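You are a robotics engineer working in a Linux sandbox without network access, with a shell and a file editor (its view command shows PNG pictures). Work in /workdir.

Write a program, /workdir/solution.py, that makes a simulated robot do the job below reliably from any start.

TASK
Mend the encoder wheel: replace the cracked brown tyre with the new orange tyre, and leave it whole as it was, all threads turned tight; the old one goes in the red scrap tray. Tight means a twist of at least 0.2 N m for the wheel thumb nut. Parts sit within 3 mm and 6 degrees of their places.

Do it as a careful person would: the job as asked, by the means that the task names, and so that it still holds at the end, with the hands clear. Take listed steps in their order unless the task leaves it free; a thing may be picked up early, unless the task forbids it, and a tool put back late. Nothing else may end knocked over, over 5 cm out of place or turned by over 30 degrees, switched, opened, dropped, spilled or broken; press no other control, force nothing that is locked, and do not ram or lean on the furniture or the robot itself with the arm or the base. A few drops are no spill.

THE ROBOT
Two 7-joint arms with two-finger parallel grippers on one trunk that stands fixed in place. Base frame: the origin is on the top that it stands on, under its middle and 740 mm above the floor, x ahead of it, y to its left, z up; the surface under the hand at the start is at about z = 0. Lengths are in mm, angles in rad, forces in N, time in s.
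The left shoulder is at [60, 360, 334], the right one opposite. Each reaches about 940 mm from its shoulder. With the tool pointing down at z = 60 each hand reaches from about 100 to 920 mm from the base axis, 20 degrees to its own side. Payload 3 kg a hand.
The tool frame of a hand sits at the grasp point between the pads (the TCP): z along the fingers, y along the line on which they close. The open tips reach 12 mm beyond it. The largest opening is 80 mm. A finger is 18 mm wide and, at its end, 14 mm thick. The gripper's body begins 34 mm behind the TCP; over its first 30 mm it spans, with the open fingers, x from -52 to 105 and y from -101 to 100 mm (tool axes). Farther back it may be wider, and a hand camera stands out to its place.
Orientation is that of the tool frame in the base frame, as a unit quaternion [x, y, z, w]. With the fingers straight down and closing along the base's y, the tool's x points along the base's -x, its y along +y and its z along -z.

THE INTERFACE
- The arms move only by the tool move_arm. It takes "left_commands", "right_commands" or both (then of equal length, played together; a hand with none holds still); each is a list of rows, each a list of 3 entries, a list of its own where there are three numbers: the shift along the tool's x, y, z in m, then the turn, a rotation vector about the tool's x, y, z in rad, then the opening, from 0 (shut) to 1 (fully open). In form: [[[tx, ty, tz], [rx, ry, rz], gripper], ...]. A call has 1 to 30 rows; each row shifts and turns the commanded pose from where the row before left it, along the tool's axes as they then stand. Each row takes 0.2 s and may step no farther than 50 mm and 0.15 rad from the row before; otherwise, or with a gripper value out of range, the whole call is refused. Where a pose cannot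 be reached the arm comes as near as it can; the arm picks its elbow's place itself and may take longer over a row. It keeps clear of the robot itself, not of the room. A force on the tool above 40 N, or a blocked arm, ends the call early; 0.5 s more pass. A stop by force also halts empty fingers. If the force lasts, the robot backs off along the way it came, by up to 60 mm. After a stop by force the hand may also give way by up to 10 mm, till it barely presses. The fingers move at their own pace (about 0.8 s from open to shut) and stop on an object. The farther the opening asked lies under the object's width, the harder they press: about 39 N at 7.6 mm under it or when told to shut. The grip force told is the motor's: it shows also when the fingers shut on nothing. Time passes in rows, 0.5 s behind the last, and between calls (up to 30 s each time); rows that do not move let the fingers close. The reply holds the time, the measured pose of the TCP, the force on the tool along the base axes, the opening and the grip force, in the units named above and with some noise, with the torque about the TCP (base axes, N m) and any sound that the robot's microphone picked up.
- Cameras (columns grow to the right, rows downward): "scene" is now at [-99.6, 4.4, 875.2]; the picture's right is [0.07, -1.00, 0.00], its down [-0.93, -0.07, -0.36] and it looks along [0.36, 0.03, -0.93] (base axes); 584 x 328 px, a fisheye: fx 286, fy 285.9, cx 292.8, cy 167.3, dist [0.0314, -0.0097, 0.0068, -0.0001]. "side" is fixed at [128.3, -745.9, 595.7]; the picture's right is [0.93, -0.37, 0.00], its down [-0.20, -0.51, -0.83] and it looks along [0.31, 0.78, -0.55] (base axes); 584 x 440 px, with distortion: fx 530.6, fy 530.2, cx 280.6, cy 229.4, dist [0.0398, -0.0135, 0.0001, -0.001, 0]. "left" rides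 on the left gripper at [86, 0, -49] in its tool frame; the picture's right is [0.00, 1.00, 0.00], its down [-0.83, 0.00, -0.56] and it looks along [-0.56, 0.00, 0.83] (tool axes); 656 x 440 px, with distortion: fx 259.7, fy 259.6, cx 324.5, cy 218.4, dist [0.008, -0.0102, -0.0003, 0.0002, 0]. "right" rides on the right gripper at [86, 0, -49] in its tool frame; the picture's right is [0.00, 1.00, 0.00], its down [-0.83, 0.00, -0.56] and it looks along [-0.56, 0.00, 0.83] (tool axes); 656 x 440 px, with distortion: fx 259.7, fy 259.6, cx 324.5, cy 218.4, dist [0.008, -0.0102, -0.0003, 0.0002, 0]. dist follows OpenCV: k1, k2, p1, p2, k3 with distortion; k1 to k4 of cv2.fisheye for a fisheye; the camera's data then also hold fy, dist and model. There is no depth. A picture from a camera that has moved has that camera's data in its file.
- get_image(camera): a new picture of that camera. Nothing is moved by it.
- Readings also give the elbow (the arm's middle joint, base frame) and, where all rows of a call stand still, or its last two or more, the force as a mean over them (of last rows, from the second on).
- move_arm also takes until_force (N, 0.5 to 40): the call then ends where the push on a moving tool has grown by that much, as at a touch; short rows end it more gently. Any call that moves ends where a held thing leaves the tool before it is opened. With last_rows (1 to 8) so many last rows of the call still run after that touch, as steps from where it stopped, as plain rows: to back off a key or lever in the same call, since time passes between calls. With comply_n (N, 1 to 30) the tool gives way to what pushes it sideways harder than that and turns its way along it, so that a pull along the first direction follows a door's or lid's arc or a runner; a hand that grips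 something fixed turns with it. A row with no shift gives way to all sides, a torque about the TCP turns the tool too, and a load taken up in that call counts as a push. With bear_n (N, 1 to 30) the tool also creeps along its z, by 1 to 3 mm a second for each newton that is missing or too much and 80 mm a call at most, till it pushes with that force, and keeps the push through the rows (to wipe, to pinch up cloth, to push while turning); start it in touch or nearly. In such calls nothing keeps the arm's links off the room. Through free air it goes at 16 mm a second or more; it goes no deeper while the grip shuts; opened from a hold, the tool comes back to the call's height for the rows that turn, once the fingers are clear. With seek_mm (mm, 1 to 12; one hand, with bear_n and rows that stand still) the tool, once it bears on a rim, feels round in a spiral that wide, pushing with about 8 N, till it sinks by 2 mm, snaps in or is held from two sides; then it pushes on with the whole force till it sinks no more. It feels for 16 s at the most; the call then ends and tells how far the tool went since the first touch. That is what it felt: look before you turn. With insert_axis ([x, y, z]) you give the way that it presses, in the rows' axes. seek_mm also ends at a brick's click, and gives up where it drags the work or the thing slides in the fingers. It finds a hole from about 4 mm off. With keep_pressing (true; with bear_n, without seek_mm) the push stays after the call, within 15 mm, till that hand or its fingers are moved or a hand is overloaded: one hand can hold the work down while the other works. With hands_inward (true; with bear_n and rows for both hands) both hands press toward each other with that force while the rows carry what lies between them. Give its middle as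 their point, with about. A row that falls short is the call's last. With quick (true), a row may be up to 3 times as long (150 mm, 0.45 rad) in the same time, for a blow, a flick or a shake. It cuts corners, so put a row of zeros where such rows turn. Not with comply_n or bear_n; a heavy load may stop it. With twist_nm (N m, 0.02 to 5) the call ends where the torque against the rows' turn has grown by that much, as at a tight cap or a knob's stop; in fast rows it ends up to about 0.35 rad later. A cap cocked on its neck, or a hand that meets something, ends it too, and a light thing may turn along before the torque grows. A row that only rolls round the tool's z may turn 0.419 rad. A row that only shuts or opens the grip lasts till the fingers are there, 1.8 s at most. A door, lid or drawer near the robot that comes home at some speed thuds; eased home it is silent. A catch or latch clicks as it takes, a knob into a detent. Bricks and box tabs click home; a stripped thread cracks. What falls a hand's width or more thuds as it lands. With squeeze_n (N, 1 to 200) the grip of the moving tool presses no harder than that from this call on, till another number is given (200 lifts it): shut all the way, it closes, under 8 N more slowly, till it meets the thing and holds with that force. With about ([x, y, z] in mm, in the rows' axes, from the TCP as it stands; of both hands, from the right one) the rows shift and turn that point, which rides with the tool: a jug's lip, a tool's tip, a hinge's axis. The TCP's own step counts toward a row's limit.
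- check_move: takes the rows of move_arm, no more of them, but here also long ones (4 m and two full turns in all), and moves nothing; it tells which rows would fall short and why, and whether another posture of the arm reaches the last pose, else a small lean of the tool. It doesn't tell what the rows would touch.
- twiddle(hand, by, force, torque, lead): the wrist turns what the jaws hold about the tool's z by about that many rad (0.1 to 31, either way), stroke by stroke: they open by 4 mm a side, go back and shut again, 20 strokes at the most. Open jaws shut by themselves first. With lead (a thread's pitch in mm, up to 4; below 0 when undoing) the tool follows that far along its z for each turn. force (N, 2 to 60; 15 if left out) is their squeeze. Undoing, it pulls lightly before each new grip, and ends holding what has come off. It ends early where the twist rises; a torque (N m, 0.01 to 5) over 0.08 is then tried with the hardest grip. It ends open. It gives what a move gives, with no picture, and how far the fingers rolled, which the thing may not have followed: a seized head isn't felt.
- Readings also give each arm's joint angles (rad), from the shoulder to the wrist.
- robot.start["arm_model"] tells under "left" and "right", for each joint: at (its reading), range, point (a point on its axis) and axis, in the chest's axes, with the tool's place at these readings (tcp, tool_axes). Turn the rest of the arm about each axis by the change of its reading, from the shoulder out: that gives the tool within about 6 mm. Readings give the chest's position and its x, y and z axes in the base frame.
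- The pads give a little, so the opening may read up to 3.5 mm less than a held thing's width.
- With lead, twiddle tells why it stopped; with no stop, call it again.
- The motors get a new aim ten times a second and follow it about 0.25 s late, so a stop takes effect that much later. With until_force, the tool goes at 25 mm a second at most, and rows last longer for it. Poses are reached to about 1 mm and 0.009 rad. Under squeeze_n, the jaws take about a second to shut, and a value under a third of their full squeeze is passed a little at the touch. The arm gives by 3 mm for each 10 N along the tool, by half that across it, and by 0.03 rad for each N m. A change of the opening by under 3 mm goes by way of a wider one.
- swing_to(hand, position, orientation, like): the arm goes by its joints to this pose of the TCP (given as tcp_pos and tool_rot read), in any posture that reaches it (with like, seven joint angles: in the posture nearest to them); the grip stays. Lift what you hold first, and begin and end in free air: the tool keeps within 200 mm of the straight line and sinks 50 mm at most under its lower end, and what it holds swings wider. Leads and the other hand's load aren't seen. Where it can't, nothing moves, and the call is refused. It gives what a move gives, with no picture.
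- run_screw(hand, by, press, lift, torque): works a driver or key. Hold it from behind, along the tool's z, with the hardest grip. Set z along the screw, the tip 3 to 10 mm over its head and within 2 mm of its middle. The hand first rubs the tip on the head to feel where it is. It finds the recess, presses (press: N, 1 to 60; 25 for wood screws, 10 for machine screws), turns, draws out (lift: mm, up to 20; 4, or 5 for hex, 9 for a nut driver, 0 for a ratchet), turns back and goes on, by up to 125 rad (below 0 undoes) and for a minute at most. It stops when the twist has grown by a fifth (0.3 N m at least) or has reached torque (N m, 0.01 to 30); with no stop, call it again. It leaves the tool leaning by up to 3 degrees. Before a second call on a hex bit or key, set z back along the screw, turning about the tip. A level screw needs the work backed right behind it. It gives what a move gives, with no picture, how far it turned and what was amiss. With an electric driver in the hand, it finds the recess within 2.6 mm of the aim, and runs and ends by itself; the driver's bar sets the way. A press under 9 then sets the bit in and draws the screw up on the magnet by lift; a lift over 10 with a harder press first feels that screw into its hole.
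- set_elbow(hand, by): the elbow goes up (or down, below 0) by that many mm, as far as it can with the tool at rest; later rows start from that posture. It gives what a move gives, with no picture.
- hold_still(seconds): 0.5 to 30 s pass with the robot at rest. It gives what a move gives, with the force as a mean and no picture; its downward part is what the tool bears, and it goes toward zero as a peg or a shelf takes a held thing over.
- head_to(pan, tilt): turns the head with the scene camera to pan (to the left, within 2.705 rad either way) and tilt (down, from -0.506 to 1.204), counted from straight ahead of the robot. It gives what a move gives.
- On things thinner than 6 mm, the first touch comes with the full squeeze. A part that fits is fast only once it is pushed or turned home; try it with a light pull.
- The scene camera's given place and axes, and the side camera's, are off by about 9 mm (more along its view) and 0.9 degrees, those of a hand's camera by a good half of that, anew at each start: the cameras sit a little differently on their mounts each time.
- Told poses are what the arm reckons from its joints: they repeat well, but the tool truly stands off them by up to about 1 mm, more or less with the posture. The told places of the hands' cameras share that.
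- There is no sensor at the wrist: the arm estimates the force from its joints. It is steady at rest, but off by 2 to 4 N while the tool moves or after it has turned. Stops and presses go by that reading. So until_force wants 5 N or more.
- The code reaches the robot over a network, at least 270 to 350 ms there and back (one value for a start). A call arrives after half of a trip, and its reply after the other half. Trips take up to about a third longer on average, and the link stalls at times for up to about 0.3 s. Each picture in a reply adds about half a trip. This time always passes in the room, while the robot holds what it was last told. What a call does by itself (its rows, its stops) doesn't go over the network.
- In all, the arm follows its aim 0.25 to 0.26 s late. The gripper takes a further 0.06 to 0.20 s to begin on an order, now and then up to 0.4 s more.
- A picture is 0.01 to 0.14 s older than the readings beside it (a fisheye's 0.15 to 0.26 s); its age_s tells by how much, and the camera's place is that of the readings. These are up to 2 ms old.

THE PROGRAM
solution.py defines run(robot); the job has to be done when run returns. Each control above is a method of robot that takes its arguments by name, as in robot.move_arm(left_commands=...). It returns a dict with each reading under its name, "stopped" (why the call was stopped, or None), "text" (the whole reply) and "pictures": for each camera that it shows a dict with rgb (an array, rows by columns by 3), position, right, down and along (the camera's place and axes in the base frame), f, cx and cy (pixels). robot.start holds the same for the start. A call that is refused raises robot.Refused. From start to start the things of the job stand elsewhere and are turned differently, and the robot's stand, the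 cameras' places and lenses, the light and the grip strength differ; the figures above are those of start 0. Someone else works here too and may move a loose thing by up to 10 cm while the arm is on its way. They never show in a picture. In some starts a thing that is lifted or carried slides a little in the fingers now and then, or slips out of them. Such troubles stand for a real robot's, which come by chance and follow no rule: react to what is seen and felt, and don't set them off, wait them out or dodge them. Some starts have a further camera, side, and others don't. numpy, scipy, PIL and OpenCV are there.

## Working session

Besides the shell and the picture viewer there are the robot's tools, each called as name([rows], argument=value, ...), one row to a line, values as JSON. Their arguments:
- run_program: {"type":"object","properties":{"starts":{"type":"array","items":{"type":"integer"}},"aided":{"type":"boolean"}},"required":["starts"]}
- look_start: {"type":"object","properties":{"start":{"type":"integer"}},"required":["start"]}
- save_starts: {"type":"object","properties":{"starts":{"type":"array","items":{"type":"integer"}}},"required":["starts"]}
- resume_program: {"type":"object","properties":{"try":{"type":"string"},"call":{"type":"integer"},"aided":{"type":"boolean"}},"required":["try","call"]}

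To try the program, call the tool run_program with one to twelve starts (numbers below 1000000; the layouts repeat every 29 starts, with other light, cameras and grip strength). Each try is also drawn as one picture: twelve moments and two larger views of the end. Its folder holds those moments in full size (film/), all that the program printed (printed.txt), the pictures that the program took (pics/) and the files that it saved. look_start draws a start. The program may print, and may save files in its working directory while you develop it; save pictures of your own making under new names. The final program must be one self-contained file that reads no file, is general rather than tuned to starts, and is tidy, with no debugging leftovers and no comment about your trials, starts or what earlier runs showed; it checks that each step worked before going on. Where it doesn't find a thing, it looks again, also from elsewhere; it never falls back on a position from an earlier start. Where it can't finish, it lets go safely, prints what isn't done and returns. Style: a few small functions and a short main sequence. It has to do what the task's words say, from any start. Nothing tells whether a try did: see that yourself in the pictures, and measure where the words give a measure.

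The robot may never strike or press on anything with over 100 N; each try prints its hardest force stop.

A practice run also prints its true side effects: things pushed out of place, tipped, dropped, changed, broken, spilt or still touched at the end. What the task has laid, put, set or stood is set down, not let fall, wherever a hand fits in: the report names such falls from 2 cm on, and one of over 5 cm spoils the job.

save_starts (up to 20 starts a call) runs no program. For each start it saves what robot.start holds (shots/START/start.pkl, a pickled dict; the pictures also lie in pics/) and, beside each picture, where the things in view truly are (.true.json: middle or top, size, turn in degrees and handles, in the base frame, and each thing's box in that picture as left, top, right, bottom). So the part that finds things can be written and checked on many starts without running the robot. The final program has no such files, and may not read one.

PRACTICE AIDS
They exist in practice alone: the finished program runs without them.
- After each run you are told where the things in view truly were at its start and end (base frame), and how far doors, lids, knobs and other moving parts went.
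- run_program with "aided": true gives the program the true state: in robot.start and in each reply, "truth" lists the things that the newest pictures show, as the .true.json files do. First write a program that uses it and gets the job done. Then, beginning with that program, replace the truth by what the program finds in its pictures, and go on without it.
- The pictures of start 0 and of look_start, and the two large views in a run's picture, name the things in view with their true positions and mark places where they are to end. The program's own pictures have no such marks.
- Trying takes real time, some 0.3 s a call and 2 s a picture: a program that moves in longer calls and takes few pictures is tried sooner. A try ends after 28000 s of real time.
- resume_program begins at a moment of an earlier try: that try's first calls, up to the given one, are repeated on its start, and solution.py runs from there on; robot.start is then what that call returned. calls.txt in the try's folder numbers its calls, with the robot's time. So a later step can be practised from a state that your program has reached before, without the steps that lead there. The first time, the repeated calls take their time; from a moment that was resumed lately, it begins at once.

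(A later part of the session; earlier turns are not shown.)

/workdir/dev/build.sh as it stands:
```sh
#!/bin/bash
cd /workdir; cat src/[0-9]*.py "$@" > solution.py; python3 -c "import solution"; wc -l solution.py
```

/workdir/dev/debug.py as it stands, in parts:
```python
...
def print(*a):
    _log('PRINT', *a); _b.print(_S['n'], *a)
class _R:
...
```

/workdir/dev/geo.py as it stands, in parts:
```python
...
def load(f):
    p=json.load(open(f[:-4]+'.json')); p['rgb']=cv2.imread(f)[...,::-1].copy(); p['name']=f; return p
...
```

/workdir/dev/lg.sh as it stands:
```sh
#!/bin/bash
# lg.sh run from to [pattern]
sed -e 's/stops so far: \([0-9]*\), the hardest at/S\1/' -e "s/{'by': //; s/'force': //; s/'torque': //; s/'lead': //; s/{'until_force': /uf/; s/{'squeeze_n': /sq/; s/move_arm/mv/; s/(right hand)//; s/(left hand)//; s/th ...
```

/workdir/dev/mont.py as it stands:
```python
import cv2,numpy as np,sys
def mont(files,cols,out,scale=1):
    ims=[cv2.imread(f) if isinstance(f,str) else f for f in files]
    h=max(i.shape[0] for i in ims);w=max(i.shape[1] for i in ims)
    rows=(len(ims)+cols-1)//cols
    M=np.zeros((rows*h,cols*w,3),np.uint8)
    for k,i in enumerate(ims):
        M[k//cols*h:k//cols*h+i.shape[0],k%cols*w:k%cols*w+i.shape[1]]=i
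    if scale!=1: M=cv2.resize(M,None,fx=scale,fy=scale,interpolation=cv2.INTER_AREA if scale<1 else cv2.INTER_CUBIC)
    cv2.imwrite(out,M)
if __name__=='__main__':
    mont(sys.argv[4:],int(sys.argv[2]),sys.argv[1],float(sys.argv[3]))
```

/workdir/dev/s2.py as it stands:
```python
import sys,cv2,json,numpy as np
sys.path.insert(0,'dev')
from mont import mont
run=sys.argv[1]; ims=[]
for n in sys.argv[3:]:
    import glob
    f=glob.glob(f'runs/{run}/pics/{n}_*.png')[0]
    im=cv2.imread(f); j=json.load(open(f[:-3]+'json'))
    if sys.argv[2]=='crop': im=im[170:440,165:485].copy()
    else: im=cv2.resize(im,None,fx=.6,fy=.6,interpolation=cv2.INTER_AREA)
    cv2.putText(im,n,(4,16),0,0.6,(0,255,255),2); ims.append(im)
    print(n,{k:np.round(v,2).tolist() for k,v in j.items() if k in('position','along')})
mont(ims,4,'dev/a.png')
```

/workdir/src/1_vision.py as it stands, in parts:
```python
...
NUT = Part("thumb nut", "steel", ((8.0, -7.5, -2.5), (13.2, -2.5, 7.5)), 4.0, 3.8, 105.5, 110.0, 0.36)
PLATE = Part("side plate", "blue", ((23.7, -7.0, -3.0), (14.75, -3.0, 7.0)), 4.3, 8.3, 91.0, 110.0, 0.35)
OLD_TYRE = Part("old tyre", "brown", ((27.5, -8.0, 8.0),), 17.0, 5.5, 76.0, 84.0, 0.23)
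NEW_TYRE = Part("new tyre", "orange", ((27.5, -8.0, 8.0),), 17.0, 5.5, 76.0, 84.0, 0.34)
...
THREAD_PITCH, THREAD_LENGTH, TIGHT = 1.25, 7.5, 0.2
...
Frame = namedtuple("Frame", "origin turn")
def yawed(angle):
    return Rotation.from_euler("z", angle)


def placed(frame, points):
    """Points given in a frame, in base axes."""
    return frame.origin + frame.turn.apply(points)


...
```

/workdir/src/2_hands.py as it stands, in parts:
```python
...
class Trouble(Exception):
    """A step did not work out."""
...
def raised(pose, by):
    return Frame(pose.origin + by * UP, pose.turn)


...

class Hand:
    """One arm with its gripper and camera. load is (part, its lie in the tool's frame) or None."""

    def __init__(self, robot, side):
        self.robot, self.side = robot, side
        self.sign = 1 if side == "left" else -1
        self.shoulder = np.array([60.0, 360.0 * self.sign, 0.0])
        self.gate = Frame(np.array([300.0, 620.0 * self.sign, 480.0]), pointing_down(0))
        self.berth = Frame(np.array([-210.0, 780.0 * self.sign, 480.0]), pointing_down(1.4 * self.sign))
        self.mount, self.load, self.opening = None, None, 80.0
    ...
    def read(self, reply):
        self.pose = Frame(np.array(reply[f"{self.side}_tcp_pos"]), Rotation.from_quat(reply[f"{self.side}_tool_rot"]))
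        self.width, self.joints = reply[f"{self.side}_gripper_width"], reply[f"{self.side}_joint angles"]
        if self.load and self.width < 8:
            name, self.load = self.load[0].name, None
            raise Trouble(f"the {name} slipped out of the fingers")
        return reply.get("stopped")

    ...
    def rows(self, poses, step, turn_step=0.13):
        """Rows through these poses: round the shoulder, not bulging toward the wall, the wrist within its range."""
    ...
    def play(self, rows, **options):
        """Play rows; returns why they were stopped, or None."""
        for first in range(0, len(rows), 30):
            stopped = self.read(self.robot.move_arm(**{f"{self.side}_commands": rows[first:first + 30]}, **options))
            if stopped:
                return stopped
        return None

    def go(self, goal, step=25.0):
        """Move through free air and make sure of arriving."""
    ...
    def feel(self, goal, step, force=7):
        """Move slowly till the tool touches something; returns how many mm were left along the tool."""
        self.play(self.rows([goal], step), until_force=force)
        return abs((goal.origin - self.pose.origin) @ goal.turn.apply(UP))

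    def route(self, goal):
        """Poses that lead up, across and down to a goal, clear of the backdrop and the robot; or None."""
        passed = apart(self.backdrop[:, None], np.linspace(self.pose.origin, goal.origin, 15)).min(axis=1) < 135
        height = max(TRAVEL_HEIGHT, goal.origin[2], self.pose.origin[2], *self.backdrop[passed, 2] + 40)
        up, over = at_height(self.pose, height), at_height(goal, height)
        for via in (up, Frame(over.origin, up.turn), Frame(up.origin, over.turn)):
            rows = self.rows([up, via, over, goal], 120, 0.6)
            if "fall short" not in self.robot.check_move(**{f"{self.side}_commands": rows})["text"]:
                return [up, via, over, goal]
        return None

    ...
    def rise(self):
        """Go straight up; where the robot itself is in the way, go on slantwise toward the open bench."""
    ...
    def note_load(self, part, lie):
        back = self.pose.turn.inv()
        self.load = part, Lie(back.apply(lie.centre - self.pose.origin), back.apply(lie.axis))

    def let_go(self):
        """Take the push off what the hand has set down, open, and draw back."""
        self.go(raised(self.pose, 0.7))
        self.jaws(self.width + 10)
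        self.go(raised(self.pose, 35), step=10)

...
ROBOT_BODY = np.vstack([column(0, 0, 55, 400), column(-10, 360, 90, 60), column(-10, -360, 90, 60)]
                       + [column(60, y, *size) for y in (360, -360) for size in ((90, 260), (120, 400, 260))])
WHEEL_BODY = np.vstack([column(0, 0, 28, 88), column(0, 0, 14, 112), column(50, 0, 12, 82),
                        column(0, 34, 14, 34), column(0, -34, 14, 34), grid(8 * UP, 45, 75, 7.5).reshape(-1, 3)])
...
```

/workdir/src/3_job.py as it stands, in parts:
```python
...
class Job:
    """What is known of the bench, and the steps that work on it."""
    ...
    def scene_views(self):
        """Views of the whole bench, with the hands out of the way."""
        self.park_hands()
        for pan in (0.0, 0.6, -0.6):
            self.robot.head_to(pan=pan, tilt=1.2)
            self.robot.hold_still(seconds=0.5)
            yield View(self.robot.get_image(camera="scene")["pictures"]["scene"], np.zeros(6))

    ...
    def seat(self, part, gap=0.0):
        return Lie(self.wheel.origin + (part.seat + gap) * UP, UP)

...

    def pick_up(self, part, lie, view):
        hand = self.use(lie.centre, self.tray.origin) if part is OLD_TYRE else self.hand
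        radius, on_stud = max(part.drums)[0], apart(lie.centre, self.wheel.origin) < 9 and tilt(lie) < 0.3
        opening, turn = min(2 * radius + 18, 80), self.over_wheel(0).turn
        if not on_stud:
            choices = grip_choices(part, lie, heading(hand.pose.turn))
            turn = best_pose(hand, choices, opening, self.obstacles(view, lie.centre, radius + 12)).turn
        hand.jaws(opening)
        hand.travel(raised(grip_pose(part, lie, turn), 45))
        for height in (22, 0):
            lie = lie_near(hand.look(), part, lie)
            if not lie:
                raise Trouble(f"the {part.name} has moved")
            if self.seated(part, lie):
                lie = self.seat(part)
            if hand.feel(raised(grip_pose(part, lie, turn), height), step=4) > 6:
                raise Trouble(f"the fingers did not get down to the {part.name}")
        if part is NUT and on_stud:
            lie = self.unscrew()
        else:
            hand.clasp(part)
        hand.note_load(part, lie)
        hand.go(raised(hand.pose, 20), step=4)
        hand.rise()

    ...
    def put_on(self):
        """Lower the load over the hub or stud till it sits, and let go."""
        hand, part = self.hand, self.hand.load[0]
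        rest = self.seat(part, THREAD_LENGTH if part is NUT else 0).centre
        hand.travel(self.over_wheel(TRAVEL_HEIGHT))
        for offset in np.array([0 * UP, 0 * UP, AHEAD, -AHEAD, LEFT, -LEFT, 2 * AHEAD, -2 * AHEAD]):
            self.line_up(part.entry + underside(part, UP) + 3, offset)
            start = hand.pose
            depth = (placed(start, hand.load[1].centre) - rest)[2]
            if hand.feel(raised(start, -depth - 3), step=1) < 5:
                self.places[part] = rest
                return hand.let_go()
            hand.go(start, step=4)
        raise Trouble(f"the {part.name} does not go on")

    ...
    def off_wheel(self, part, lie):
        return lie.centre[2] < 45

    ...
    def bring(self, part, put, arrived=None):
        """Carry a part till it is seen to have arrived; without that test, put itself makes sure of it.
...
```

View /workdir/runs/055_start645812/film.png

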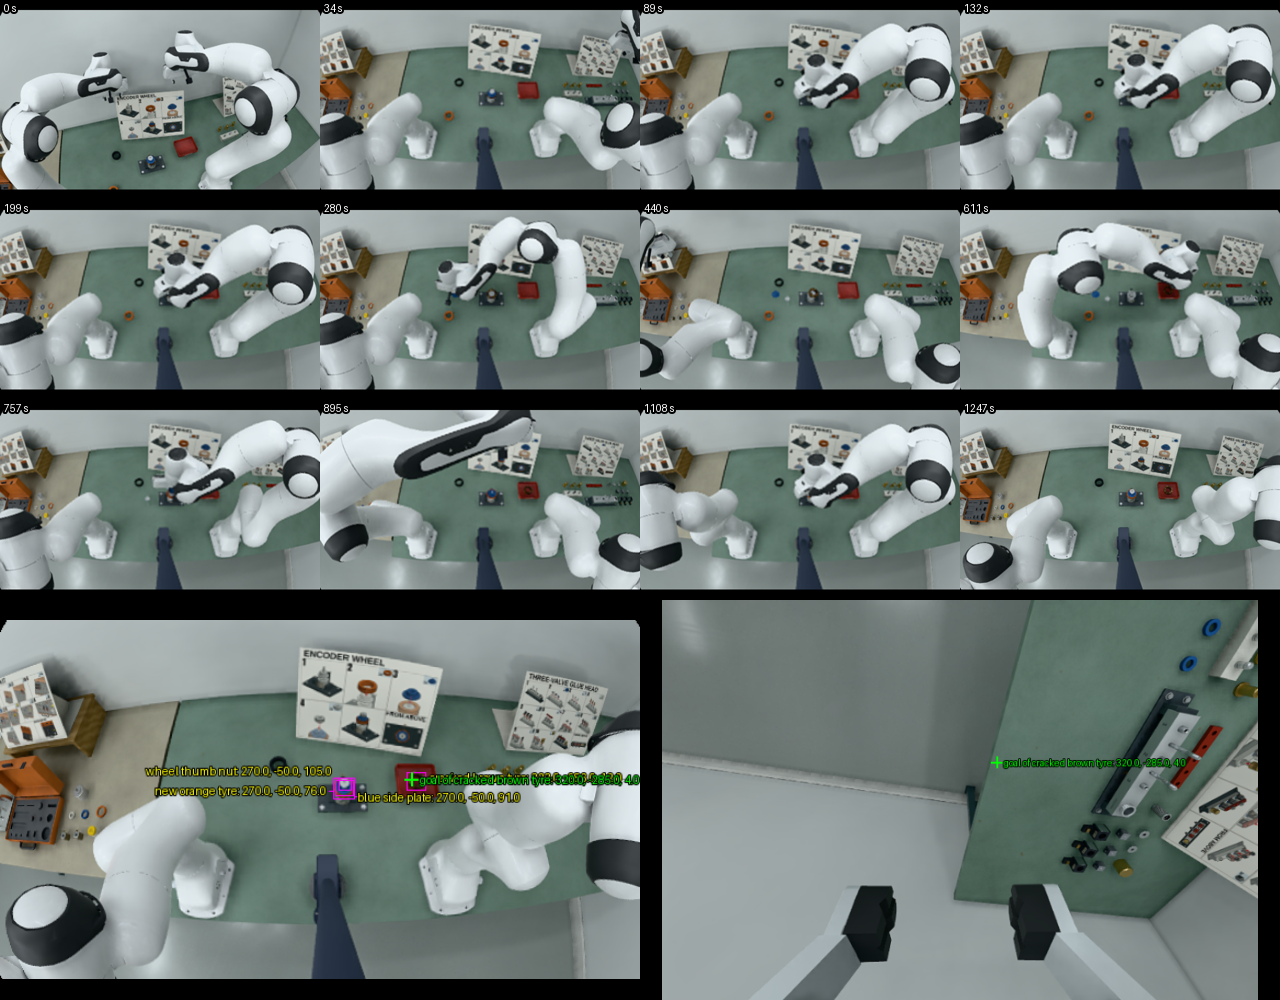

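```bash
cd /workdir; head -5 runs/055_start645812/printed.txt | cut -c1-220; sed -n 130,260p runs/055_start645812/calls.txt | sed 's/ s / /; s/move_arm/mv/; s/get_image/IMG/; s/check_move/ck/' | cut -c1-70 | tr '\n' ';'; ls runs/055_start645812/pics | grep png | sed 's/.png//' | tr '\n' ' ' | cut -c1-800
```

```text
Trouble: the left hand did not get to [270. -51. 102.]: stopped in row 6 (left hand): the force on the tool passed its limit at 42 N (the readings are from after the stop); the commanded pose is now the measured one
Trouble: the left hand did not get up: stopped in row 3 (left hand): the force on the tool passed its limit at 52 N (the readings are from after the stop); the commanded pose is now the measured one
Trouble: the left hand did not get up: stopped in row 3 (left hand): the force on the tool passed its limit at 46 N (the readings are from after the stop); the commanded pose is now the measured one
Trouble: the left hand did not get up: stopped in row 3 (left hand): the force on the tool passed its limit at 68 N (the readings are from after the stop); the commanded pose is now the measured one
Trouble: the left hand did not get up: stopped in row 3 (left hand): the force on the tool passed its limit at 59 N (the readings are from after the stop); the commanded pose is now the measured one
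130 254.1 ck;131 256.1 mv;132 256.4 IMG;133 259.5 mv;134 259.8 IMG;135 262.8 mv;136 263.1 IMG;137 265.9 mv;138 267.3 mv;139 269.4 mv;140 270.9 mv;141 271.3 ck;142 271.7 IMG;143 272.3 ck;144 272.6 ck;145 275.3 mv;146 276.9 mv;147 277.3 IMG;148 280.4 mv;149 283.7 mv;150 284.8 mv;151 286.5 mv;152 288.2 mv;153 289.4 mv;154 291.1 mv;155 291.5 ck;156 291.8 ck;157 293.2 mv;158 293.6 IMG;159 295.9 ck;160 296.2 ck;161 298.8 mv;162 299.1 IMG;163 300.2 ck;164 300.5 ck;165 304.1 mv;166 310.3 mv;167 314.0 mv;168 318.4 mv;169 319.4 mv;170 322.0 swing_to;171 322.4 ck;172 324.9 mv;173 327.7 mv;174 328.1 IMG;175 333.6 mv;176 334.0 IMG;177 336.0 mv;178 336.3 IMG;179 340.9 mv;180 341.3 IMG;181 343.6 mv;182 343.9 IMG;183 345.5 mv;184 345.9 IMG;185 348.7 mv;186 349.1 ck;187 350.1 mv;188 351.1 mv;189 351.5 IMG;190 354.1 mv;191 354.5 IMG;192 357.0 mv;193 358.9 mv;194 361.2 mv;195 362.5 mv;196 363.9 mv;197 365.2 mv;198 366.6 mv;199 367.9 mv;200 369.3 mv;201 370.5 mv;202 371.9 mv;203 373.3 mv;204 374.6 mv;205 375.9 mv;206 377.3 mv;207 378.6 mv;208 380.1 mv;209 381.4 mv;210 381.7 ck;211 382.1 ck;212 385.7 mv;213 392.8 mv;214 393.9 mv;215 397.6 mv;216 402.0 mv;217 403.0 mv;218 404.1 mv;219 406.8 swing_to;220 407.2 ck;221 407.5 ck;222 410.7 mv;223 414.4 mv;224 415.4 mv;225 415.7 IMG;226 416.8 ck;227 417.1 ck;228 420.9 mv;229 427.1 mv;230 428.9 mv;231 433.4 mv;232 435.2 mv;233 439.6 mv;234 440.6 mv;235 441.6 mv;236 444.0 swing_to;237 444.5 ck;238 445.9 mv;239 446.2 ck;240 448.7 mv;241 452.1 mv;242 452.4 IMG;243 455.1 mv;244 455.4 IMG;245 458.0 mv;246 459.9 mv;247 461.9 mv;248 464.3 mv;249 464.8 ck;250 465.1 ck;251 467.4 mv;252 467.8 IMG;253 468.3 ck;254 468.6 ck;255 469.9 mv;256 471.9 mv;257 473.9 mv;258 474.3 IMG;259 477.2 mv;260 479.8 mv;000_left 000_right 000_scene 000_side 018_scene 027_right 030_right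 032_right 035_right 037_right 039_right 045_right 050_right 053_right 058_right 065_right 073_right 081_right 089_right 097_right 104_right 111_right 118_right 128_right 135_right 141_right 147_right 157_right 161_right 163_right 165_right 172_right 177_right 189_right 194_right 207_left 210_left 212_left 214_left 216_left 218_left 223_left 226_left 263_right 281_left 283_left 292_left 298_left 322_right 340_left 347_left 349_left 360_left 365_left 376_left 378_left 402_right 420_right 422_right 433_right 451_right 453_right 460_right 462_right 472_right 476_right 482_right 484_right 492_right 494_right 503_right 507_right 513_right 515_right 526_right 530_right 536_right 538_right 543_right 569_left 574_left 596_right 602
```

```bash
cd /workdir; cat > solution.py <<'EOF'
import numpy as np
def run(robot):
    def show(tag, r): print(tag, r["left_tcp_pos"], r["left_tool_rot"], 'F', r["left_contact_force"], 'T', r["left_torque"], r["left_gripper_width"], (r.get("stopped") or '')[:80], r["left_joint angles"], r["left_elbow"])
    def row(z): return [[0, 0, z / 1000], [0, 0, 0], 0]
    def pic():
        r = robot.get_image(camera="left")
        print([(t['name'], t['centre'], t['tilt']) for t in r.get('truth', []) if 'brown' in t['name']])
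    show('start', robot.start)
    pic()
    for k in range(5):
        show('up', robot.move_arm(left_commands=[row(-2)] * 2, until_force=15))
        pic()
EOF
python3 dev/s2.py 055_start645812 full 218 223 226 263 281 283 292 298
```

```text
218 {'position': [183.9, -49.9, 188.0], 'along': [0.56, -0.01, -0.83]}
223 {'position': [183.6, -51.2, 176.7], 'along': [0.56, -0.0, -0.83]}
226 {'position': [183.8, -52.7, 151.7], 'along': [0.56, 0.0, -0.83]}
263 {'position': [262.5, -137.4, 198.8], 'along': [0.06, 0.56, -0.83]}
281 {'position': [211.5, -0.6, 185.7], 'along': [0.4, -0.4, -0.83]}
283 {'position': [212.9, -1.0, 160.4], 'along': [0.4, -0.4, -0.83]}
292 {'position': [183.7, -51.4, 197.9], 'along': [0.56, -0.01, -0.83]}
298 {'position': [268.3, -185.1, 72.5], 'along': [0.79, 0.21, -0.57]}
```

resume_program(try="055_start645812", call=194, aided=true)

```text
start 645812: the program ran to its end; ended at 371 s after 11 calls; force stops 2, the hardest at 45 N; side effects: et encoder is still touched; et worn is still touched; picture: runs/056_start645812/film.png
truly, at the start (base frame, mm): new orange tyre middle [164.0, 201.0, 8.0], turned -107.0 degrees; blue side plate middle [270.0, -50.0, 91.0], turned -90.0 degrees; wheel thumb nut middle [270.0, -50.0, 105.0], turned -90.0 degrees; cracked brown tyre middle [270.0, -50.0, 76.0], turned -90.0 degrees; scrap top [320.0, -285.0, 4.0], turned -90.0 degrees; leaflet middle [548.0, -127.0, 133.0], turned -101.0 degrees; smooth black tyre middle [385.0, 150.0, 8.0], turned -90.0 degrees; red scrap tray middle [320.0, -285.0, 14.0], turned -90.0 degrees
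truly, at the end (base frame, mm): new orange tyre middle [164.0, 201.0, 8.0], turned -107.0 degrees; blue side plate middle [305.0, 169.0, 7.0], turned -105.0 degrees; wheel thumb nut middle [269.0, 93.0, 8.0], turned 76.0 degrees; cracked brown tyre middle [270.0, -52.0, 83.0], turned -91.0 degrees; scrap top [320.0, -285.0, 4.0], turned -90.0 degrees; smooth black tyre middle [385.0, 150.0, 8.0], turned -90.0 degrees; red scrap tray middle [320.0, -285.0, 14.0], turned -90.0 degrees; leaflet middle [548.0, -127.0, 133.0], turned -101.0 degrees
start [270.8, -39.9, 98.8] [-0.006, 1.0, 0.014, -0.003] F [0.9, -1.2, -0.1] T [0.26, -0.17, -0.11] 28.8 stopped in row 6 (left hand): the force on the tool passed its limit at 42 N (th [0.897, 0.197, 0.176, 2.539, -0.101, 0.436, 1.173] [136.9, 240.0, 627.9]
[('cracked brown tyre', [270.0, -52.0, 83.0], 16)]
up [270.7, -40.0, 99.3] [-0.008, 1.0, 0.017, -0.005] F [1.3, -4.7, -7.6] T [0.56, -0.07, -0.06] 28.5  [0.897, 0.199, 0.176, 2.534, -0.099, 0.449, 1.176] [136.9, 240.0, 627.9]
[('cracked brown tyre', [270.0, -52.0, 83.0], 16)]
up [270.6, -40.2, 99.6] [-0.008, 1.0, 0.02, -0.005] F [3.4, -9.2, -19.0] T [0.44, -0.12, 0.09] 28.5  [0.899, 0.199, 0.176, 2.531, -0.103, 0.457, 1.182] [136.9, 240.0, 627.9]
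[('cracked brown tyre', [270.0, -52.0, 83.0], 16)]
up [270.6, -40.3, 99.6] [-0.009, 1.0, 0.022, -0.005] F [5.5, -12.7, -29.4] T [0.58, -0.08, 0.08] 28.5  [0.899, 0.199, 0.176, 2.527, -0.105, 0.463, 1.185] [136.9, 240.0, 627.9]
[('cracked brown tyre', [270.0, -52.0, 83.0], 17)]
up [271.1, -36.9, 100.5] [-0.01, 1.0, 0.025, -0.006] F [0.3, 0.9, -0.1] T [-0.16, 0.02, 0.1] 43.5 stopped in row 2 (left hand): the force on the tool passed its limit at 45 N (th [0.895, 0.192, 0.176, 2.532, -0.105, 0.473, 1.183] [136.0, 241.8, 628.9]
[('cracked brown tyre', [270.0, -52.0, 83.0], 16)]
up [270.9, -40.5, 99.8] [-0.01, 0.999, 0.031, -0.004] F [1.6, -5.6, -10.6] T [0.5, 0.02, -0.12] 28.2  [0.902, 0.202, 0.175, 2.515, -0.12, 0.487, 1.201] [137.9, 239.0, 627.0]
[('cracked brown tyre', [270.0, -52.0, 83.0], 17)]
```

View /workdir/dev/a.png

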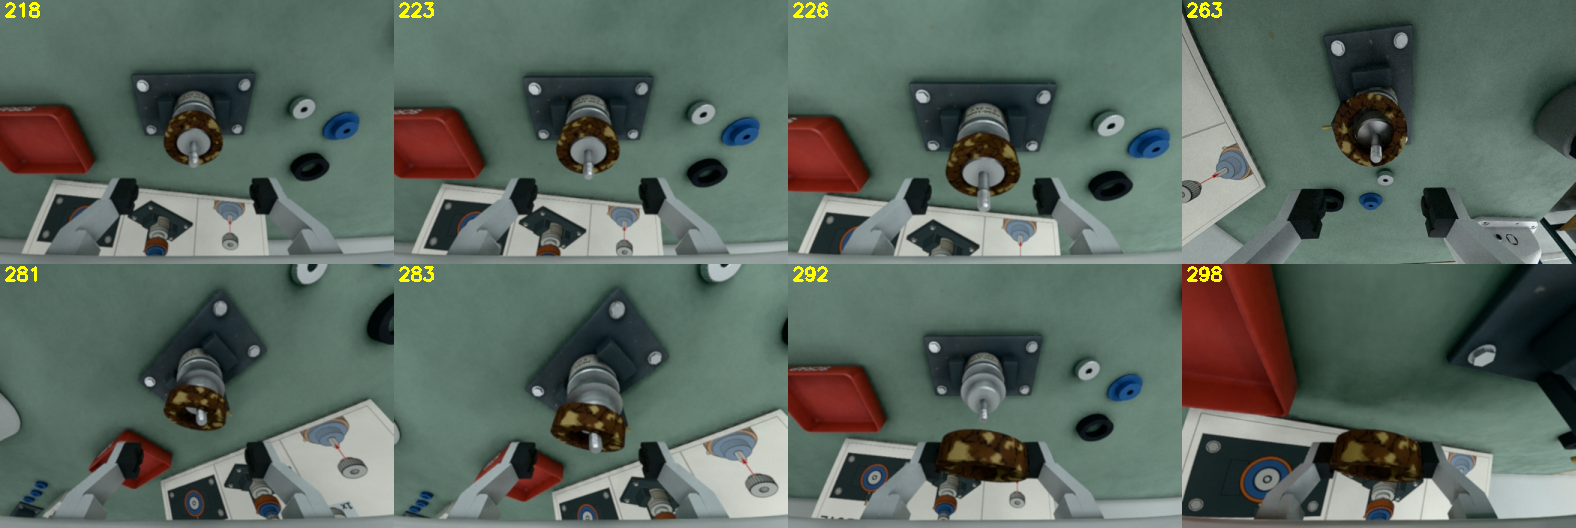

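```bash
cd /workdir; cat > solution.py <<'EOF'
import numpy as np
def run(robot):
    def show(tag, r): print(tag, r["left_tcp_pos"], r["left_tool_rot"], 'F', r["left_contact_force"], 'T', r["left_torque"], r["left_gripper_width"], r["left_grip_force"], (r.get("stopped") or '')[:80])
    def row(z): return [[0, 0, z / 1000], [0, 0, 0], 0]
    def pic():
        r = robot.get_image(camera="left")
        print([(t['centre'], t['tilt']) for t in r.get('truth', []) if 'brown' in t['name']])
    show('start', robot.start)
    pic()
    for k in range(7):
        show('up', robot.move_arm(left_commands=[row(-3.3)], until_force=15))
        pic()
EOF
cat > dev/s3.py <<'EOF'
import glob,re,numpy as np
for f in sorted(glob.glob('runs/04[0-9]_*/log.txt')+glob.glob('runs/05*/log.txt')):
    L=[l for l in open(f) if ' move_arm ' in l or '>>> pick_up' in l]
    for i,l in enumerate(L):
        if 'pick_up old tyre' in l:
            for j in range(i+1,i+10):
                m=re.search(r"move_arm (\w) 1 \{'squeeze_n': 200\} (\[[^\]]*\]).* w (5[0-9]\.\d) g (\S+) F (\[[^\]]*\])",L[j])
                if m and float(m[4])>20:
                    p=re.search(r"(\[[^\]]*\]) yaw",L[j-1])[1]
                    print(f[5:-8].replace('start',''),m[1],'y',eval(p)[1],eval(m[2])[1],'g',m[4],'Fy',eval(m[5])[1],end=' | ')
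            break
EOF
python3 dev/s3.py
```

```text
046_5016 r y 150.7 150.7 g 38.9 Fy 0.0 | 046_6024 r y 49.5 49.4 g 39.0 Fy -0.8 | 046_6069 r y 100.0 100.0 g 34.7 Fy 0.3 | 046_6118 r y 149.5 149.4 g 38.0 Fy -0.4 | 046_6176 r y 149.7 149.7 g 37.2 Fy -0.2 | 047_555001 r y 150.3 150.3 g 42.7 Fy -2.5 | 047_777013 r y 48.8 49.5 g 43.7 Fy 0.0 | 049_1 l y -148.6 -149.6 g 49.5 Fy -0.2 | 050_10 l y -0.8 -0.5 g 35.4 Fy 0.7 | 050_21 r y 49.7 49.6 g 42.5 Fy 0.7 | 050_230 r y 49.7 49.6 g 48.1 Fy -0.2 | 051_10 l y -0.9 -0.6 g 36.0 Fy 1.2 | 053_153389 r y 100.4 100.3 g 44.7 Fy 0.0 | 053_179178 r y 50.1 49.9 g 36.6 Fy 0.3 | 
```

resume_program(try="055_start645812", call=193, aided=true)

```text
start 645812: the program ran to its end; ended at 371 s after 15 calls; force stops 0; side effects: et worn is still touched; picture: runs/057_start645812/film.png
truly, at the start (base frame, mm): new orange tyre middle [164.0, 201.0, 8.0], turned -107.0 degrees; blue side plate middle [270.0, -50.0, 91.0], turned -90.0 degrees; wheel thumb nut middle [270.0, -50.0, 105.0], turned -90.0 degrees; cracked brown tyre middle [270.0, -50.0, 76.0], turned -90.0 degrees; scrap top [320.0, -285.0, 4.0], turned -90.0 degrees; leaflet middle [548.0, -127.0, 133.0], turned -101.0 degrees; smooth black tyre middle [385.0, 150.0, 8.0], turned -90.0 degrees; red scrap tray middle [320.0, -285.0, 14.0], turned -90.0 degrees
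truly, at the end (base frame, mm): new orange tyre middle [164.0, 201.0, 8.0], turned -107.0 degrees; blue side plate middle [305.0, 169.0, 7.0], turned -105.0 degrees; wheel thumb nut middle [269.0, 93.0, 8.0], turned 76.0 degrees; cracked brown tyre middle [270.0, -51.0, 97.0], turned -91.0 degrees; scrap top [320.0, -285.0, 4.0], turned -90.0 degrees; smooth black tyre middle [385.0, 150.0, 8.0], turned -90.0 degrees; red scrap tray middle [320.0, -285.0, 14.0], turned -90.0 degrees; leaflet middle [548.0, -127.0, 133.0], turned -101.0 degrees
start [270.5, -50.9, 81.6] [-0.002, 1.0, 0.003, 0.002] F [0.1, 3.7, 1.0] T [-0.13, 0.04, -0.1] 55.2 44.7 
[([270.0, -51.0, 76.0], 0)]
up [270.6, -51.1, 84.5] [-0.002, 1.0, 0.002, 0.002] F [0.3, 3.0, -1.9] T [0.1, -0.12, 0.03] 55.2 44.6 
[([270.0, -51.0, 79.0], 0)]
up [270.4, -51.0, 87.8] [-0.002, 1.0, 0.002, 0.002] F [-0.2, 3.0, -2.0] T [0.04, 0.09, -0.15] 55.2 44.3 
[([270.0, -51.0, 82.0], 0)]
up [270.7, -51.4, 92.0] [-0.002, 1.0, 0.002, 0.002] F [-0.2, 0.6, -0.4] T [0.0, -0.02, 0.14] 55.8 44.9 
[([270.0, -51.0, 83.0], 7)]
up [270.5, -51.3, 94.7] [-0.002, 1.0, 0.002, 0.002] F [-0.3, 0.1, -0.4] T [0.07, 0.0, -0.02] 55.8 45.0 
[([270.0, -51.0, 86.0], 7)]
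up [270.6, -51.3, 98.3] [-0.002, 1.0, 0.002, 0.002] F [0.2, 0.1, -0.7] T [-0.24, 0.09, -0.14] 55.8 44.7 
[([270.0, -51.0, 90.0], 7)]
up [270.5, -51.6, 102.3] [-0.002, 1.0, 0.002, 0.002] F [-0.1, 0.5, 0.1] T [0.08, -0.18, 0.17] 55.8 45.1 
[([270.0, -51.0, 94.0], 7)]
up [270.7, -51.5, 105.0] [-0.002, 1.0, 0.002, 0.002] F [0.0, 0.1, -0.3] T [0.01, 0.08, -0.1] 55.8 45.1 
[([270.0, -51.0, 97.0], 7)]
```

```bash
cd /workdir; cat > dev/s3.py <<'EOF'
import glob,re,numpy as np
n=0; W={}
for f in sorted(glob.glob('runs/0[345][0-9]_*/log.txt')):
    L=[l for l in open(f) if ' move_arm ' in l or '>>> ' in l]
    part=None; held=False
    for i,l in enumerate(L):
        if '>>> pick_up' in l: part=l.split('pick_up ')[1].strip(); held=False
        m=re.search(r"^(\d+) .*move_arm (\w) (\d+) (\{.*\})? ?(\[[^\]]*\]).* w (\S+) g (\S+) F (\[[^\]]*\])",l)
        if not m: continue
        w,g,F,p=float(m[6]),float(m[7]),np.array(eval(m[8])),eval(m[5])
        if m[4]=="{'squeeze_n': 200}" and g>20 and i+1<len(L) and re.search(r"move_arm \w 6 +\[",L[i+1]):
            n+=1; held=True
            if np.linalg.norm(F)>7: print(f[5:-8],m[1],part,p,w,F)
        elif g<10: held=False
        elif held and w>3: W.setdefault(part,[]).append((w,f[5:-8],m[1]))
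print(n)
for k,v in W.items():
    v.sort(); print(k,len(v),v[:6],v[-1])
EOF
python3 dev/s3.py
```

```text
347
side plate 918 [(7.3, '048_start461', '155'), (27.9, '032_start126', '249'), (27.9, '032_start126', '251'), (27.9, '032_start126', '253'), (27.9, '032_start126', '255'), (27.9, '032_start126', '257')] (46.0, '032_start134', '315')
old tyre 518 [(54.5, '047_start555001', '184'), (54.5, '047_start555001', '188'), (54.5, '047_start555001', '189'), (54.5, '047_start555001', '191'), (54.5, '047_start555001', '192'), (54.5, '047_start555001', '193')] (55.4, '047_start555001', '180')
new tyre 795 [(53.0, '048_start423', '277'), (53.0, '048_start423', '278'), (53.0, '048_start423', '279'), (53.2, '032_start134', '263'), (53.2, '032_start134', '265'), (53.2, '032_start134', '267')] (55.2, '046_start6024', '229')
thumb nut 451 [(25.2, '047_start6058', '382'), (25.2, '047_start6058', '383'), (25.2, '048_start6058', '357'), (25.2, '048_start6058', '358'), (25.2, '048_start6058', '360'), (25.2, '048_start6058', '362')] (26.4, '050_start490', '438')
```

```bash
cd /workdir; cat src/[0-9]*.py | cmp - dev/final_052.py && echo "src = final_052"; grep -n "width < 8\|ease_up\|too_narrow" src/*.py; wc -l solution.py; ls runs | tail -3
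```

```text
src = final_052
src/2_hands.py:58:        if self.load and self.width < 8:
src/3_job.py:383:                if self.hand.width < 8:
12 solution.py
055_start971673
056_start645812
057_start645812
```

```bash
cd /workdir; cp -r src old/src_052; python3 - <<'EOF'
def sub(f,a,b):
    s=open(f).read(); assert s.count(a)==1,(f,a,s.count(a)); open(f,'w').write(s.replace(a,b))
h='src/2_hands.py'; f='src/3_job.py'
sub(h,'''class Hand:
''','''def too_narrow(part, width):
    """Jaws this close hold nothing, or something other than the part."""
    return width < 1.4 * min(part.drums)[0]


class Hand:
''')
sub(h,'if self.load and self.width < 8:','if self.load and too_narrow(self.load[0], self.width):')
sub(f,'if self.hand.width < 8:','if too_narrow(part, self.hand.width):')
sub(f,'''    def pick_up(self, part, lie, view):
''','''    def ease_up(self, by):
        """Lift the load gently, a little more firmly after each trouble; if it sticks, put it back and let go."""
        hand, start, part = self.hand, self.hand.pose, self.hand.load[0]
        if hand.play(hand.rows([raised(start, by)], 2.5), until_force=min(12 + 4 * self.troubles, 24)):
            hand.feel(start, step=2)
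            hand.let_go()
            raise Trouble(f"the {part.name} sticks")

    def pick_up(self, part, lie, view):
''')
sub(f,'''        hand.go(raised(hand.pose, 20), step=4)
''','''        self.ease_up(20 if self.off_wheel(part, lie) else 42)
''')
sub(f,'''        rest = self.seat(part, THREAD_LENGTH if part is NUT else 0).centre
''','''        self.places[part] = rest = self.seat(part, THREAD_LENGTH if part is NUT else 0).centre
''')
sub(f,'''                self.places[part] = rest
                return hand.let_go()
            hand.go(start, step=4)
''','''                return hand.let_go()
            self.ease_up(start.origin[2] - hand.pose.origin[2])
''')
EOF
cat > dev/jam.py <<'EOF'


# ================= development: go on from a cocked old tyre =================
def run(robot):
    try:
        robot = _R(robot)
        job = Job(robot)
        job.wheel = Frame(np.array([270.3, -50.3, 0]), yawed(0)); job.tray = Frame(np.array([320., -285, 0]), yawed(0))
        job.places = {NUT: np.array([269., 93, 8]), PLATE: np.array([305., 169, 7]), OLD_TYRE: job.seat(OLD_TYRE).centre, NEW_TYRE: np.array([164., 201, 8])}
        back = np.array([(x, y, z) for x in range(480, 640, 16) for y in range(-600, 100, 16) for z in range(20, 300, 45) if z < 3 * (x - 464)], float)
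        for h in job.hands: h.backdrop = back
        job.fixtures = np.vstack([ROBOT_BODY, back, placed(job.wheel, WHEEL_BODY)])
        job.hand = hand = job.hands[1]; hand.opening = 0
        if not too_narrow(OLD_TYRE, hand.width):
            hand.note_load(OLD_TYRE, job.seat(OLD_TYRE))
            try: job.ease_up(42); hand.rise(); print('lifted', hand.width)
            except Trouble as t: print('T', t)
        job.bring(OLD_TYRE, job.scrap, job.in_tray)
        print('done')
    except Exception:
        print(_tb.format_exc())
EOF
dev/build.sh dev/debug.py dev/jam.py
```

```text
1273 solution.py
```

resume_program(try="055_start645812", call=193, aided=true)

```text
start 645812: the program ran to its end; ended at 697 s after 172 calls; force stops 0; side effects: none; picture: runs/058_start645812/film.png
truly, at the start (base frame, mm): new orange tyre middle [164.0, 201.0, 8.0], turned -107.0 degrees; blue side plate middle [270.0, -50.0, 91.0], turned -90.0 degrees; wheel thumb nut middle [270.0, -50.0, 105.0], turned -90.0 degrees; cracked brown tyre middle [270.0, -50.0, 76.0], turned -90.0 degrees; scrap top [320.0, -285.0, 4.0], turned -90.0 degrees; leaflet middle [548.0, -127.0, 133.0], turned -101.0 degrees; smooth black tyre middle [385.0, 150.0, 8.0], turned -90.0 degrees; red scrap tray middle [320.0, -285.0, 14.0], turned -90.0 degrees
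truly, at the end (base frame, mm): new orange tyre middle [164.0, 201.0, 8.0], turned -107.0 degrees; blue side plate middle [305.0, 169.0, 7.0], turned -105.0 degrees; wheel thumb nut middle [269.0, 93.0, 8.0], turned 76.0 degrees; cracked brown tyre middle [321.0, -285.0, 12.0], turned 122.0 degrees; scrap top [320.0, -285.0, 4.0], turned -90.0 degrees; red scrap tray middle [320.0, -285.0, 14.0], turned -90.0 degrees; leaflet middle [548.0, -127.0, 133.0], turned -101.0 degrees; core tube middle [365.0, -565.0, 26.0], turned -90.0 degrees; small blue seal middle [222.0, -545.0, 4.0], turned -90.0 degrees; plunger needle middle [295.0, -605.0, 29.0], turned -90.0 degrees; needle holder middle [295.0, -605.0, 14.0], turned -90.0 degrees; small blue seal middle [226.0, -605.0, 4.0], turned -90.0 degrees; core tube middle [361.0, -625.0, 26.0], turned -90.0 degrees; plunger needle middle [295.0, -650.0, 29.0], turned -90.0 degrees; small blue seal middle [222.0, -665.0, 4.0], turned -90.0 degrees; core tube middle [365.0, -685.0, 26.0], turned -90.0 degrees
2 lifted 54.6
80 Trouble: the old tyre has moved
172 done
```

resume_program(try="055_start645812", call=194, aided=true)

```text
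start 645812: the program ran to its end; ended at 503 s after 83 calls; force stops 1, the hardest at 42 N; side effects: none; picture: runs/059_start645812/film.png
truly, at the start (base frame, mm): new orange tyre middle [164.0, 201.0, 8.0], turned -107.0 degrees; blue side plate middle [270.0, -50.0, 91.0], turned -90.0 degrees; wheel thumb nut middle [270.0, -50.0, 105.0], turned -90.0 degrees; cracked brown tyre middle [270.0, -50.0, 76.0], turned -90.0 degrees; scrap top [320.0, -285.0, 4.0], turned -90.0 degrees; leaflet middle [548.0, -127.0, 133.0], turned -101.0 degrees; smooth black tyre middle [385.0, 150.0, 8.0], turned -90.0 degrees; red scrap tray middle [320.0, -285.0, 14.0], turned -90.0 degrees
truly, at the end (base frame, mm): new orange tyre middle [164.0, 201.0, 8.0], turned -107.0 degrees; blue side plate middle [305.0, 169.0, 7.0], turned -105.0 degrees; wheel thumb nut middle [269.0, 93.0, 8.0], turned 76.0 degrees; cracked brown tyre middle [319.0, -281.0, 12.0], turned -91.0 degrees; scrap top [320.0, -285.0, 4.0], turned -90.0 degrees; red scrap tray middle [320.0, -285.0, 14.0], turned -90.0 degrees; leaflet middle [548.0, -127.0, 133.0], turned -101.0 degrees; core tube middle [365.0, -565.0, 26.0], turned -90.0 degrees; small blue seal middle [222.0, -545.0, 4.0], turned -90.0 degrees; plunger needle middle [295.0, -605.0, 29.0], turned -90.0 degrees; needle holder middle [295.0, -605.0, 14.0], turned -90.0 degrees; small blue seal middle [226.0, -605.0, 4.0], turned -90.0 degrees; core tube middle [361.0, -625.0, 26.0], turned -90.0 degrees; plunger needle middle [295.0, -650.0, 29.0], turned -90.0 degrees; small blue seal middle [222.0, -665.0, 4.0], turned -90.0 degrees; core tube middle [365.0, -685.0, 26.0], turned -90.0 degrees
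83 done
```

```bash
cd /workdir; W=150 dev/lg.sh 058_start645812 0 2 'mv'; W=170 dev/lg.sh 058_start645812 3 172 'PRINT|POSE|>>> (put_|scrap|pick)|FIT.*(lie_near|lie_in_hand)'; echo; W=170 dev/lg.sh 059_start645812 0 83 'PRINT|>>> (put_|scrap|pick)|FIT.*(lie_near|lie_in_hand)|uf1[0-9]'
```

```text
1 363 mv l 17 uf12} [270.1, -51.3, 124.2] yaw 0.00 [0. 0.] w 54.6 g 42.9 F [-0.1, 0.6, 0.1] Tz -0.24 j [ 0.9 0.1 0.2 2.5 -0.1 0.5 1.2]
2 365 mv l 3 [269.9, -52, 150.6] yaw 0.00 [0. 0.] w 54.6 g 42.7 F [0.4, -0.2, -0.5] Tz -0.04 j [ 0.9 0.1 0.2 2.5 -0. 0.5 1.1]
18 390 POSE vantage left [270.3 -50.3 150. ] yaw -0.00 [ 0. 0. -1.] clear 26 strain 0 cpu 0.1
20 390 POSE set_down left [206.18 80.11 13.6 ] yaw -0.52 [ 0. -0. -1.] clear 27 strain 0 cpu 0.1
24 395 FIT <genexpr><lie_in_hand old tyre [204.48 80.2 52.92] [-1. 1.] up q 0.21 TRUE [206, 81, 53] 0 -128.0 err [-1.5 -0.8 -0.1]
24 395 FIT <genexpr><lie_in_hand old tyre [204.47 80.2 52.93] [-1. 1.] up q 0.21 TRUE [206, 81, 53] 0 -128.0 err [-1.5 -0.8 -0.1]
55 458 POSE vantage right [206.27 80.71 150. ] yaw -0.00 [ 0. 0. -1.] clear 42 strain 0 cpu 0.1
70 487 POSE vantage left [ 320. -285. 150.] yaw -0.00 [ 0. 0. -1.] clear 32 strain 0 cpu 0.1
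74 496 >>> pick_up old tyre
75 496 POSE pick_up left [205.7 80.93 17.33] yaw -0.52 [ 0. -0. -1.] clear 22 strain 0 cpu 0.1
80 504 FIT fit_any_way<lie_near old tyre [213.12 91.11 7.44] [0. 0.] up q 0.01 TRUE [182, 125, 8] 0 -133.0 err [ 31.1 -33.9 -0.6]
80 504 FIT fit_any_way<lie_near old tyre [215.38 89.32 3.14] [-30. -32.] up q 0.01 TRUE [182, 125, 8] 0 -133.0 err [ 33.4 -35.7 -4.9]
80 504 PRINT Trouble: the old tyre has moved
92 530 POSE vantage right [205.7 80.93 150. ] yaw 1.90 [-0. 0. -1.] clear 65 strain 0 cpu 0.1
97 538 POSE vantage right [181.89 121.77 150. ] yaw 1.90 [-0. 0. -1.] clear 56 strain 0 cpu 0.1
111 568 POSE vantage left [ 318. -286. 150.] yaw 1.90 [-0. 0. -1.] clear 47 strain 1 cpu 0.1
116 582 >>> pick_up old tyre
129 611 POSE pick_up right [181.44 122.58 16.86] yaw 1.83 [-0. 0. -1.] clear 29 strain 0 cpu 0.1
134 621 FIT fit_any_way<lie_near old tyre [181.23 122.59 9.59] [0. 0.] up q 0.35 TRUE [182, 125, 8] 0 -133.0 err [-0.8 -2.4 1.6]
134 621 FIT fit_any_way<lie_near old tyre [180.92 123.22 8.77] [ 0. -2.] up q 0.38 TRUE [182, 125, 8] 0 -133.0 err [-1.1 -1.8 0.8]
136 624 FIT fit_any_way<lie_near old tyre [181.08 123.25 8.8 ] [0. 0.] up q 0.29 TRUE [182, 125, 8] 0 -133.0 err [-0.9 -1.8 0.8]
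136 624 FIT fit_any_way<lie_near old tyre [180.89 123.26 8.25] [-0. -2.] up q 0.31 TRUE [182, 125, 8] 0 -133.0 err [-1.1 -1.7 0.3]
140 634 >>> scrap
141 634 POSE vantage right [ 367.32 -271.84 150. ] yaw 1.90 [-0. 0. -1.] clear 38 strain 0 cpu 0.1
145 639 POSE set_down right [ 320.94 -285.64 18.1 ] yaw -0.00 [ 0. 0. -1.] clear 59 strain 39 cpu 0.0
149 649 FIT <genexpr><lie_in_hand old tyre [ 322.33 -286.11 57.14] [-1. 0.] up q 0.19 TRUE [323, -285, 57] 0 122.0 err [-0.7 -1.1 0.1]
149 649 FIT <genexpr><lie_in_hand old tyre [ 322.34 -286.09 57.14] [-1. 0.] up q 0.19 TRUE [323, -285, 57] 0 122.0 err [-0.7 -1.1 0.1]
164 681 POSE vantage left [ 321. -286. 150.] yaw 1.90 [-0. 0. -1.] clear 50 strain 1 cpu 0.1
171 695 POSE vantage left [ 321. -286. 150.] yaw 1.90 [-0. 0. -1.] clear 50 strain 1 cpu 0.1
172 695 PRINT done

28 414 >>> pick_up old tyre
57 469 FIT fit_any_way<lie_near old tyre [275.36 -53.78 73.64] [0. 0.] up q 0.22 TRUE [270, -52, 83] 15 -91.0 err [ 5.4 -1.8 -9.4]
57 469 FIT fit_any_way<lie_near old tyre [269.85 -52.59 82.92] [ -1. -15.] up q 0.39 TRUE [270, -52, 83] 15 -91.0 err [-0.2 -0.6 -0.1]
59 472 FIT fit_any_way<lie_near old tyre [273.22 -52.54 77.51] [0. 0.] up q 0.16 TRUE [270, -52, 83] 15 -91.0 err [ 3.2 -0.5 -5.5]
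59 472 FIT fit_any_way<lie_near old tyre [270.11 -52.67 82.86] [ -1. -15.] up q 0.33 TRUE [270, -52, 83] 15 -91.0 err [ 0.1 -0.7 -0.1]
62 480 mv l 17 uf12} [269.6, -52.2, 130.5] yaw -0.00 [ 0. -0.01] w 56.4 g 44.5 F [1.1, 0.4, -1.7] Tz 0.02 j [ 1. 0.1 0.1 2.5 -0. 0.5 1.1] S1 42 N
63 482 >>> scrap
71 488 FIT <genexpr><lie_in_hand old tyre [ 317.65 -287.6 60.79] [-5. -5.] up q 0.17 TRUE [319, -285, 58] 15 -91.0 err [-1.4 -2.6 2.8]
71 488 FIT <genexpr><lie_in_hand old tyre [ 318.73 -287.61 59.77] [-6. -5.] up q 0.17 TRUE [319, -285, 58] 15 -91.0 err [-0.3 -2.6 1.8]
83 502 PRINT done
```

```bash
cd /workdir; dev/build.sh; cp solution.py dev/final_060.py; awk 'length>120' solution.py | wc -l; python3 - <<'EOF'
import numpy as np
rng=np.random.default_rng(60)
done=[26, 27, 5, 24, 7, 8, 16, 28, 11, 6, 15]
lay=[l for l in rng.permutation(29) if l not in done]+[11,17,26,3,12,1]
n=[int(rng.integers(400,34000))*29+int(l) for l in lay]
for i in range(2): print(n[12*i:12*i+12],[x%29 for x in n[12*i:12*i+12]])
EOF
```

```text
1180 solution.py
0
[522183, 727845, 215777, 971104, 431835, 824173, 119859, 785920, 297602, 85803, 499757, 370112] [9, 3, 17, 10, 25, 22, 2, 20, 4, 21, 0, 14]
[12773, 216392, 543907, 43084, 985264, 577652, 901360, 627403, 969670, 743273, 945934, 651138] [13, 23, 12, 19, 18, 1, 11, 17, 26, 3, 12, 1]
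```

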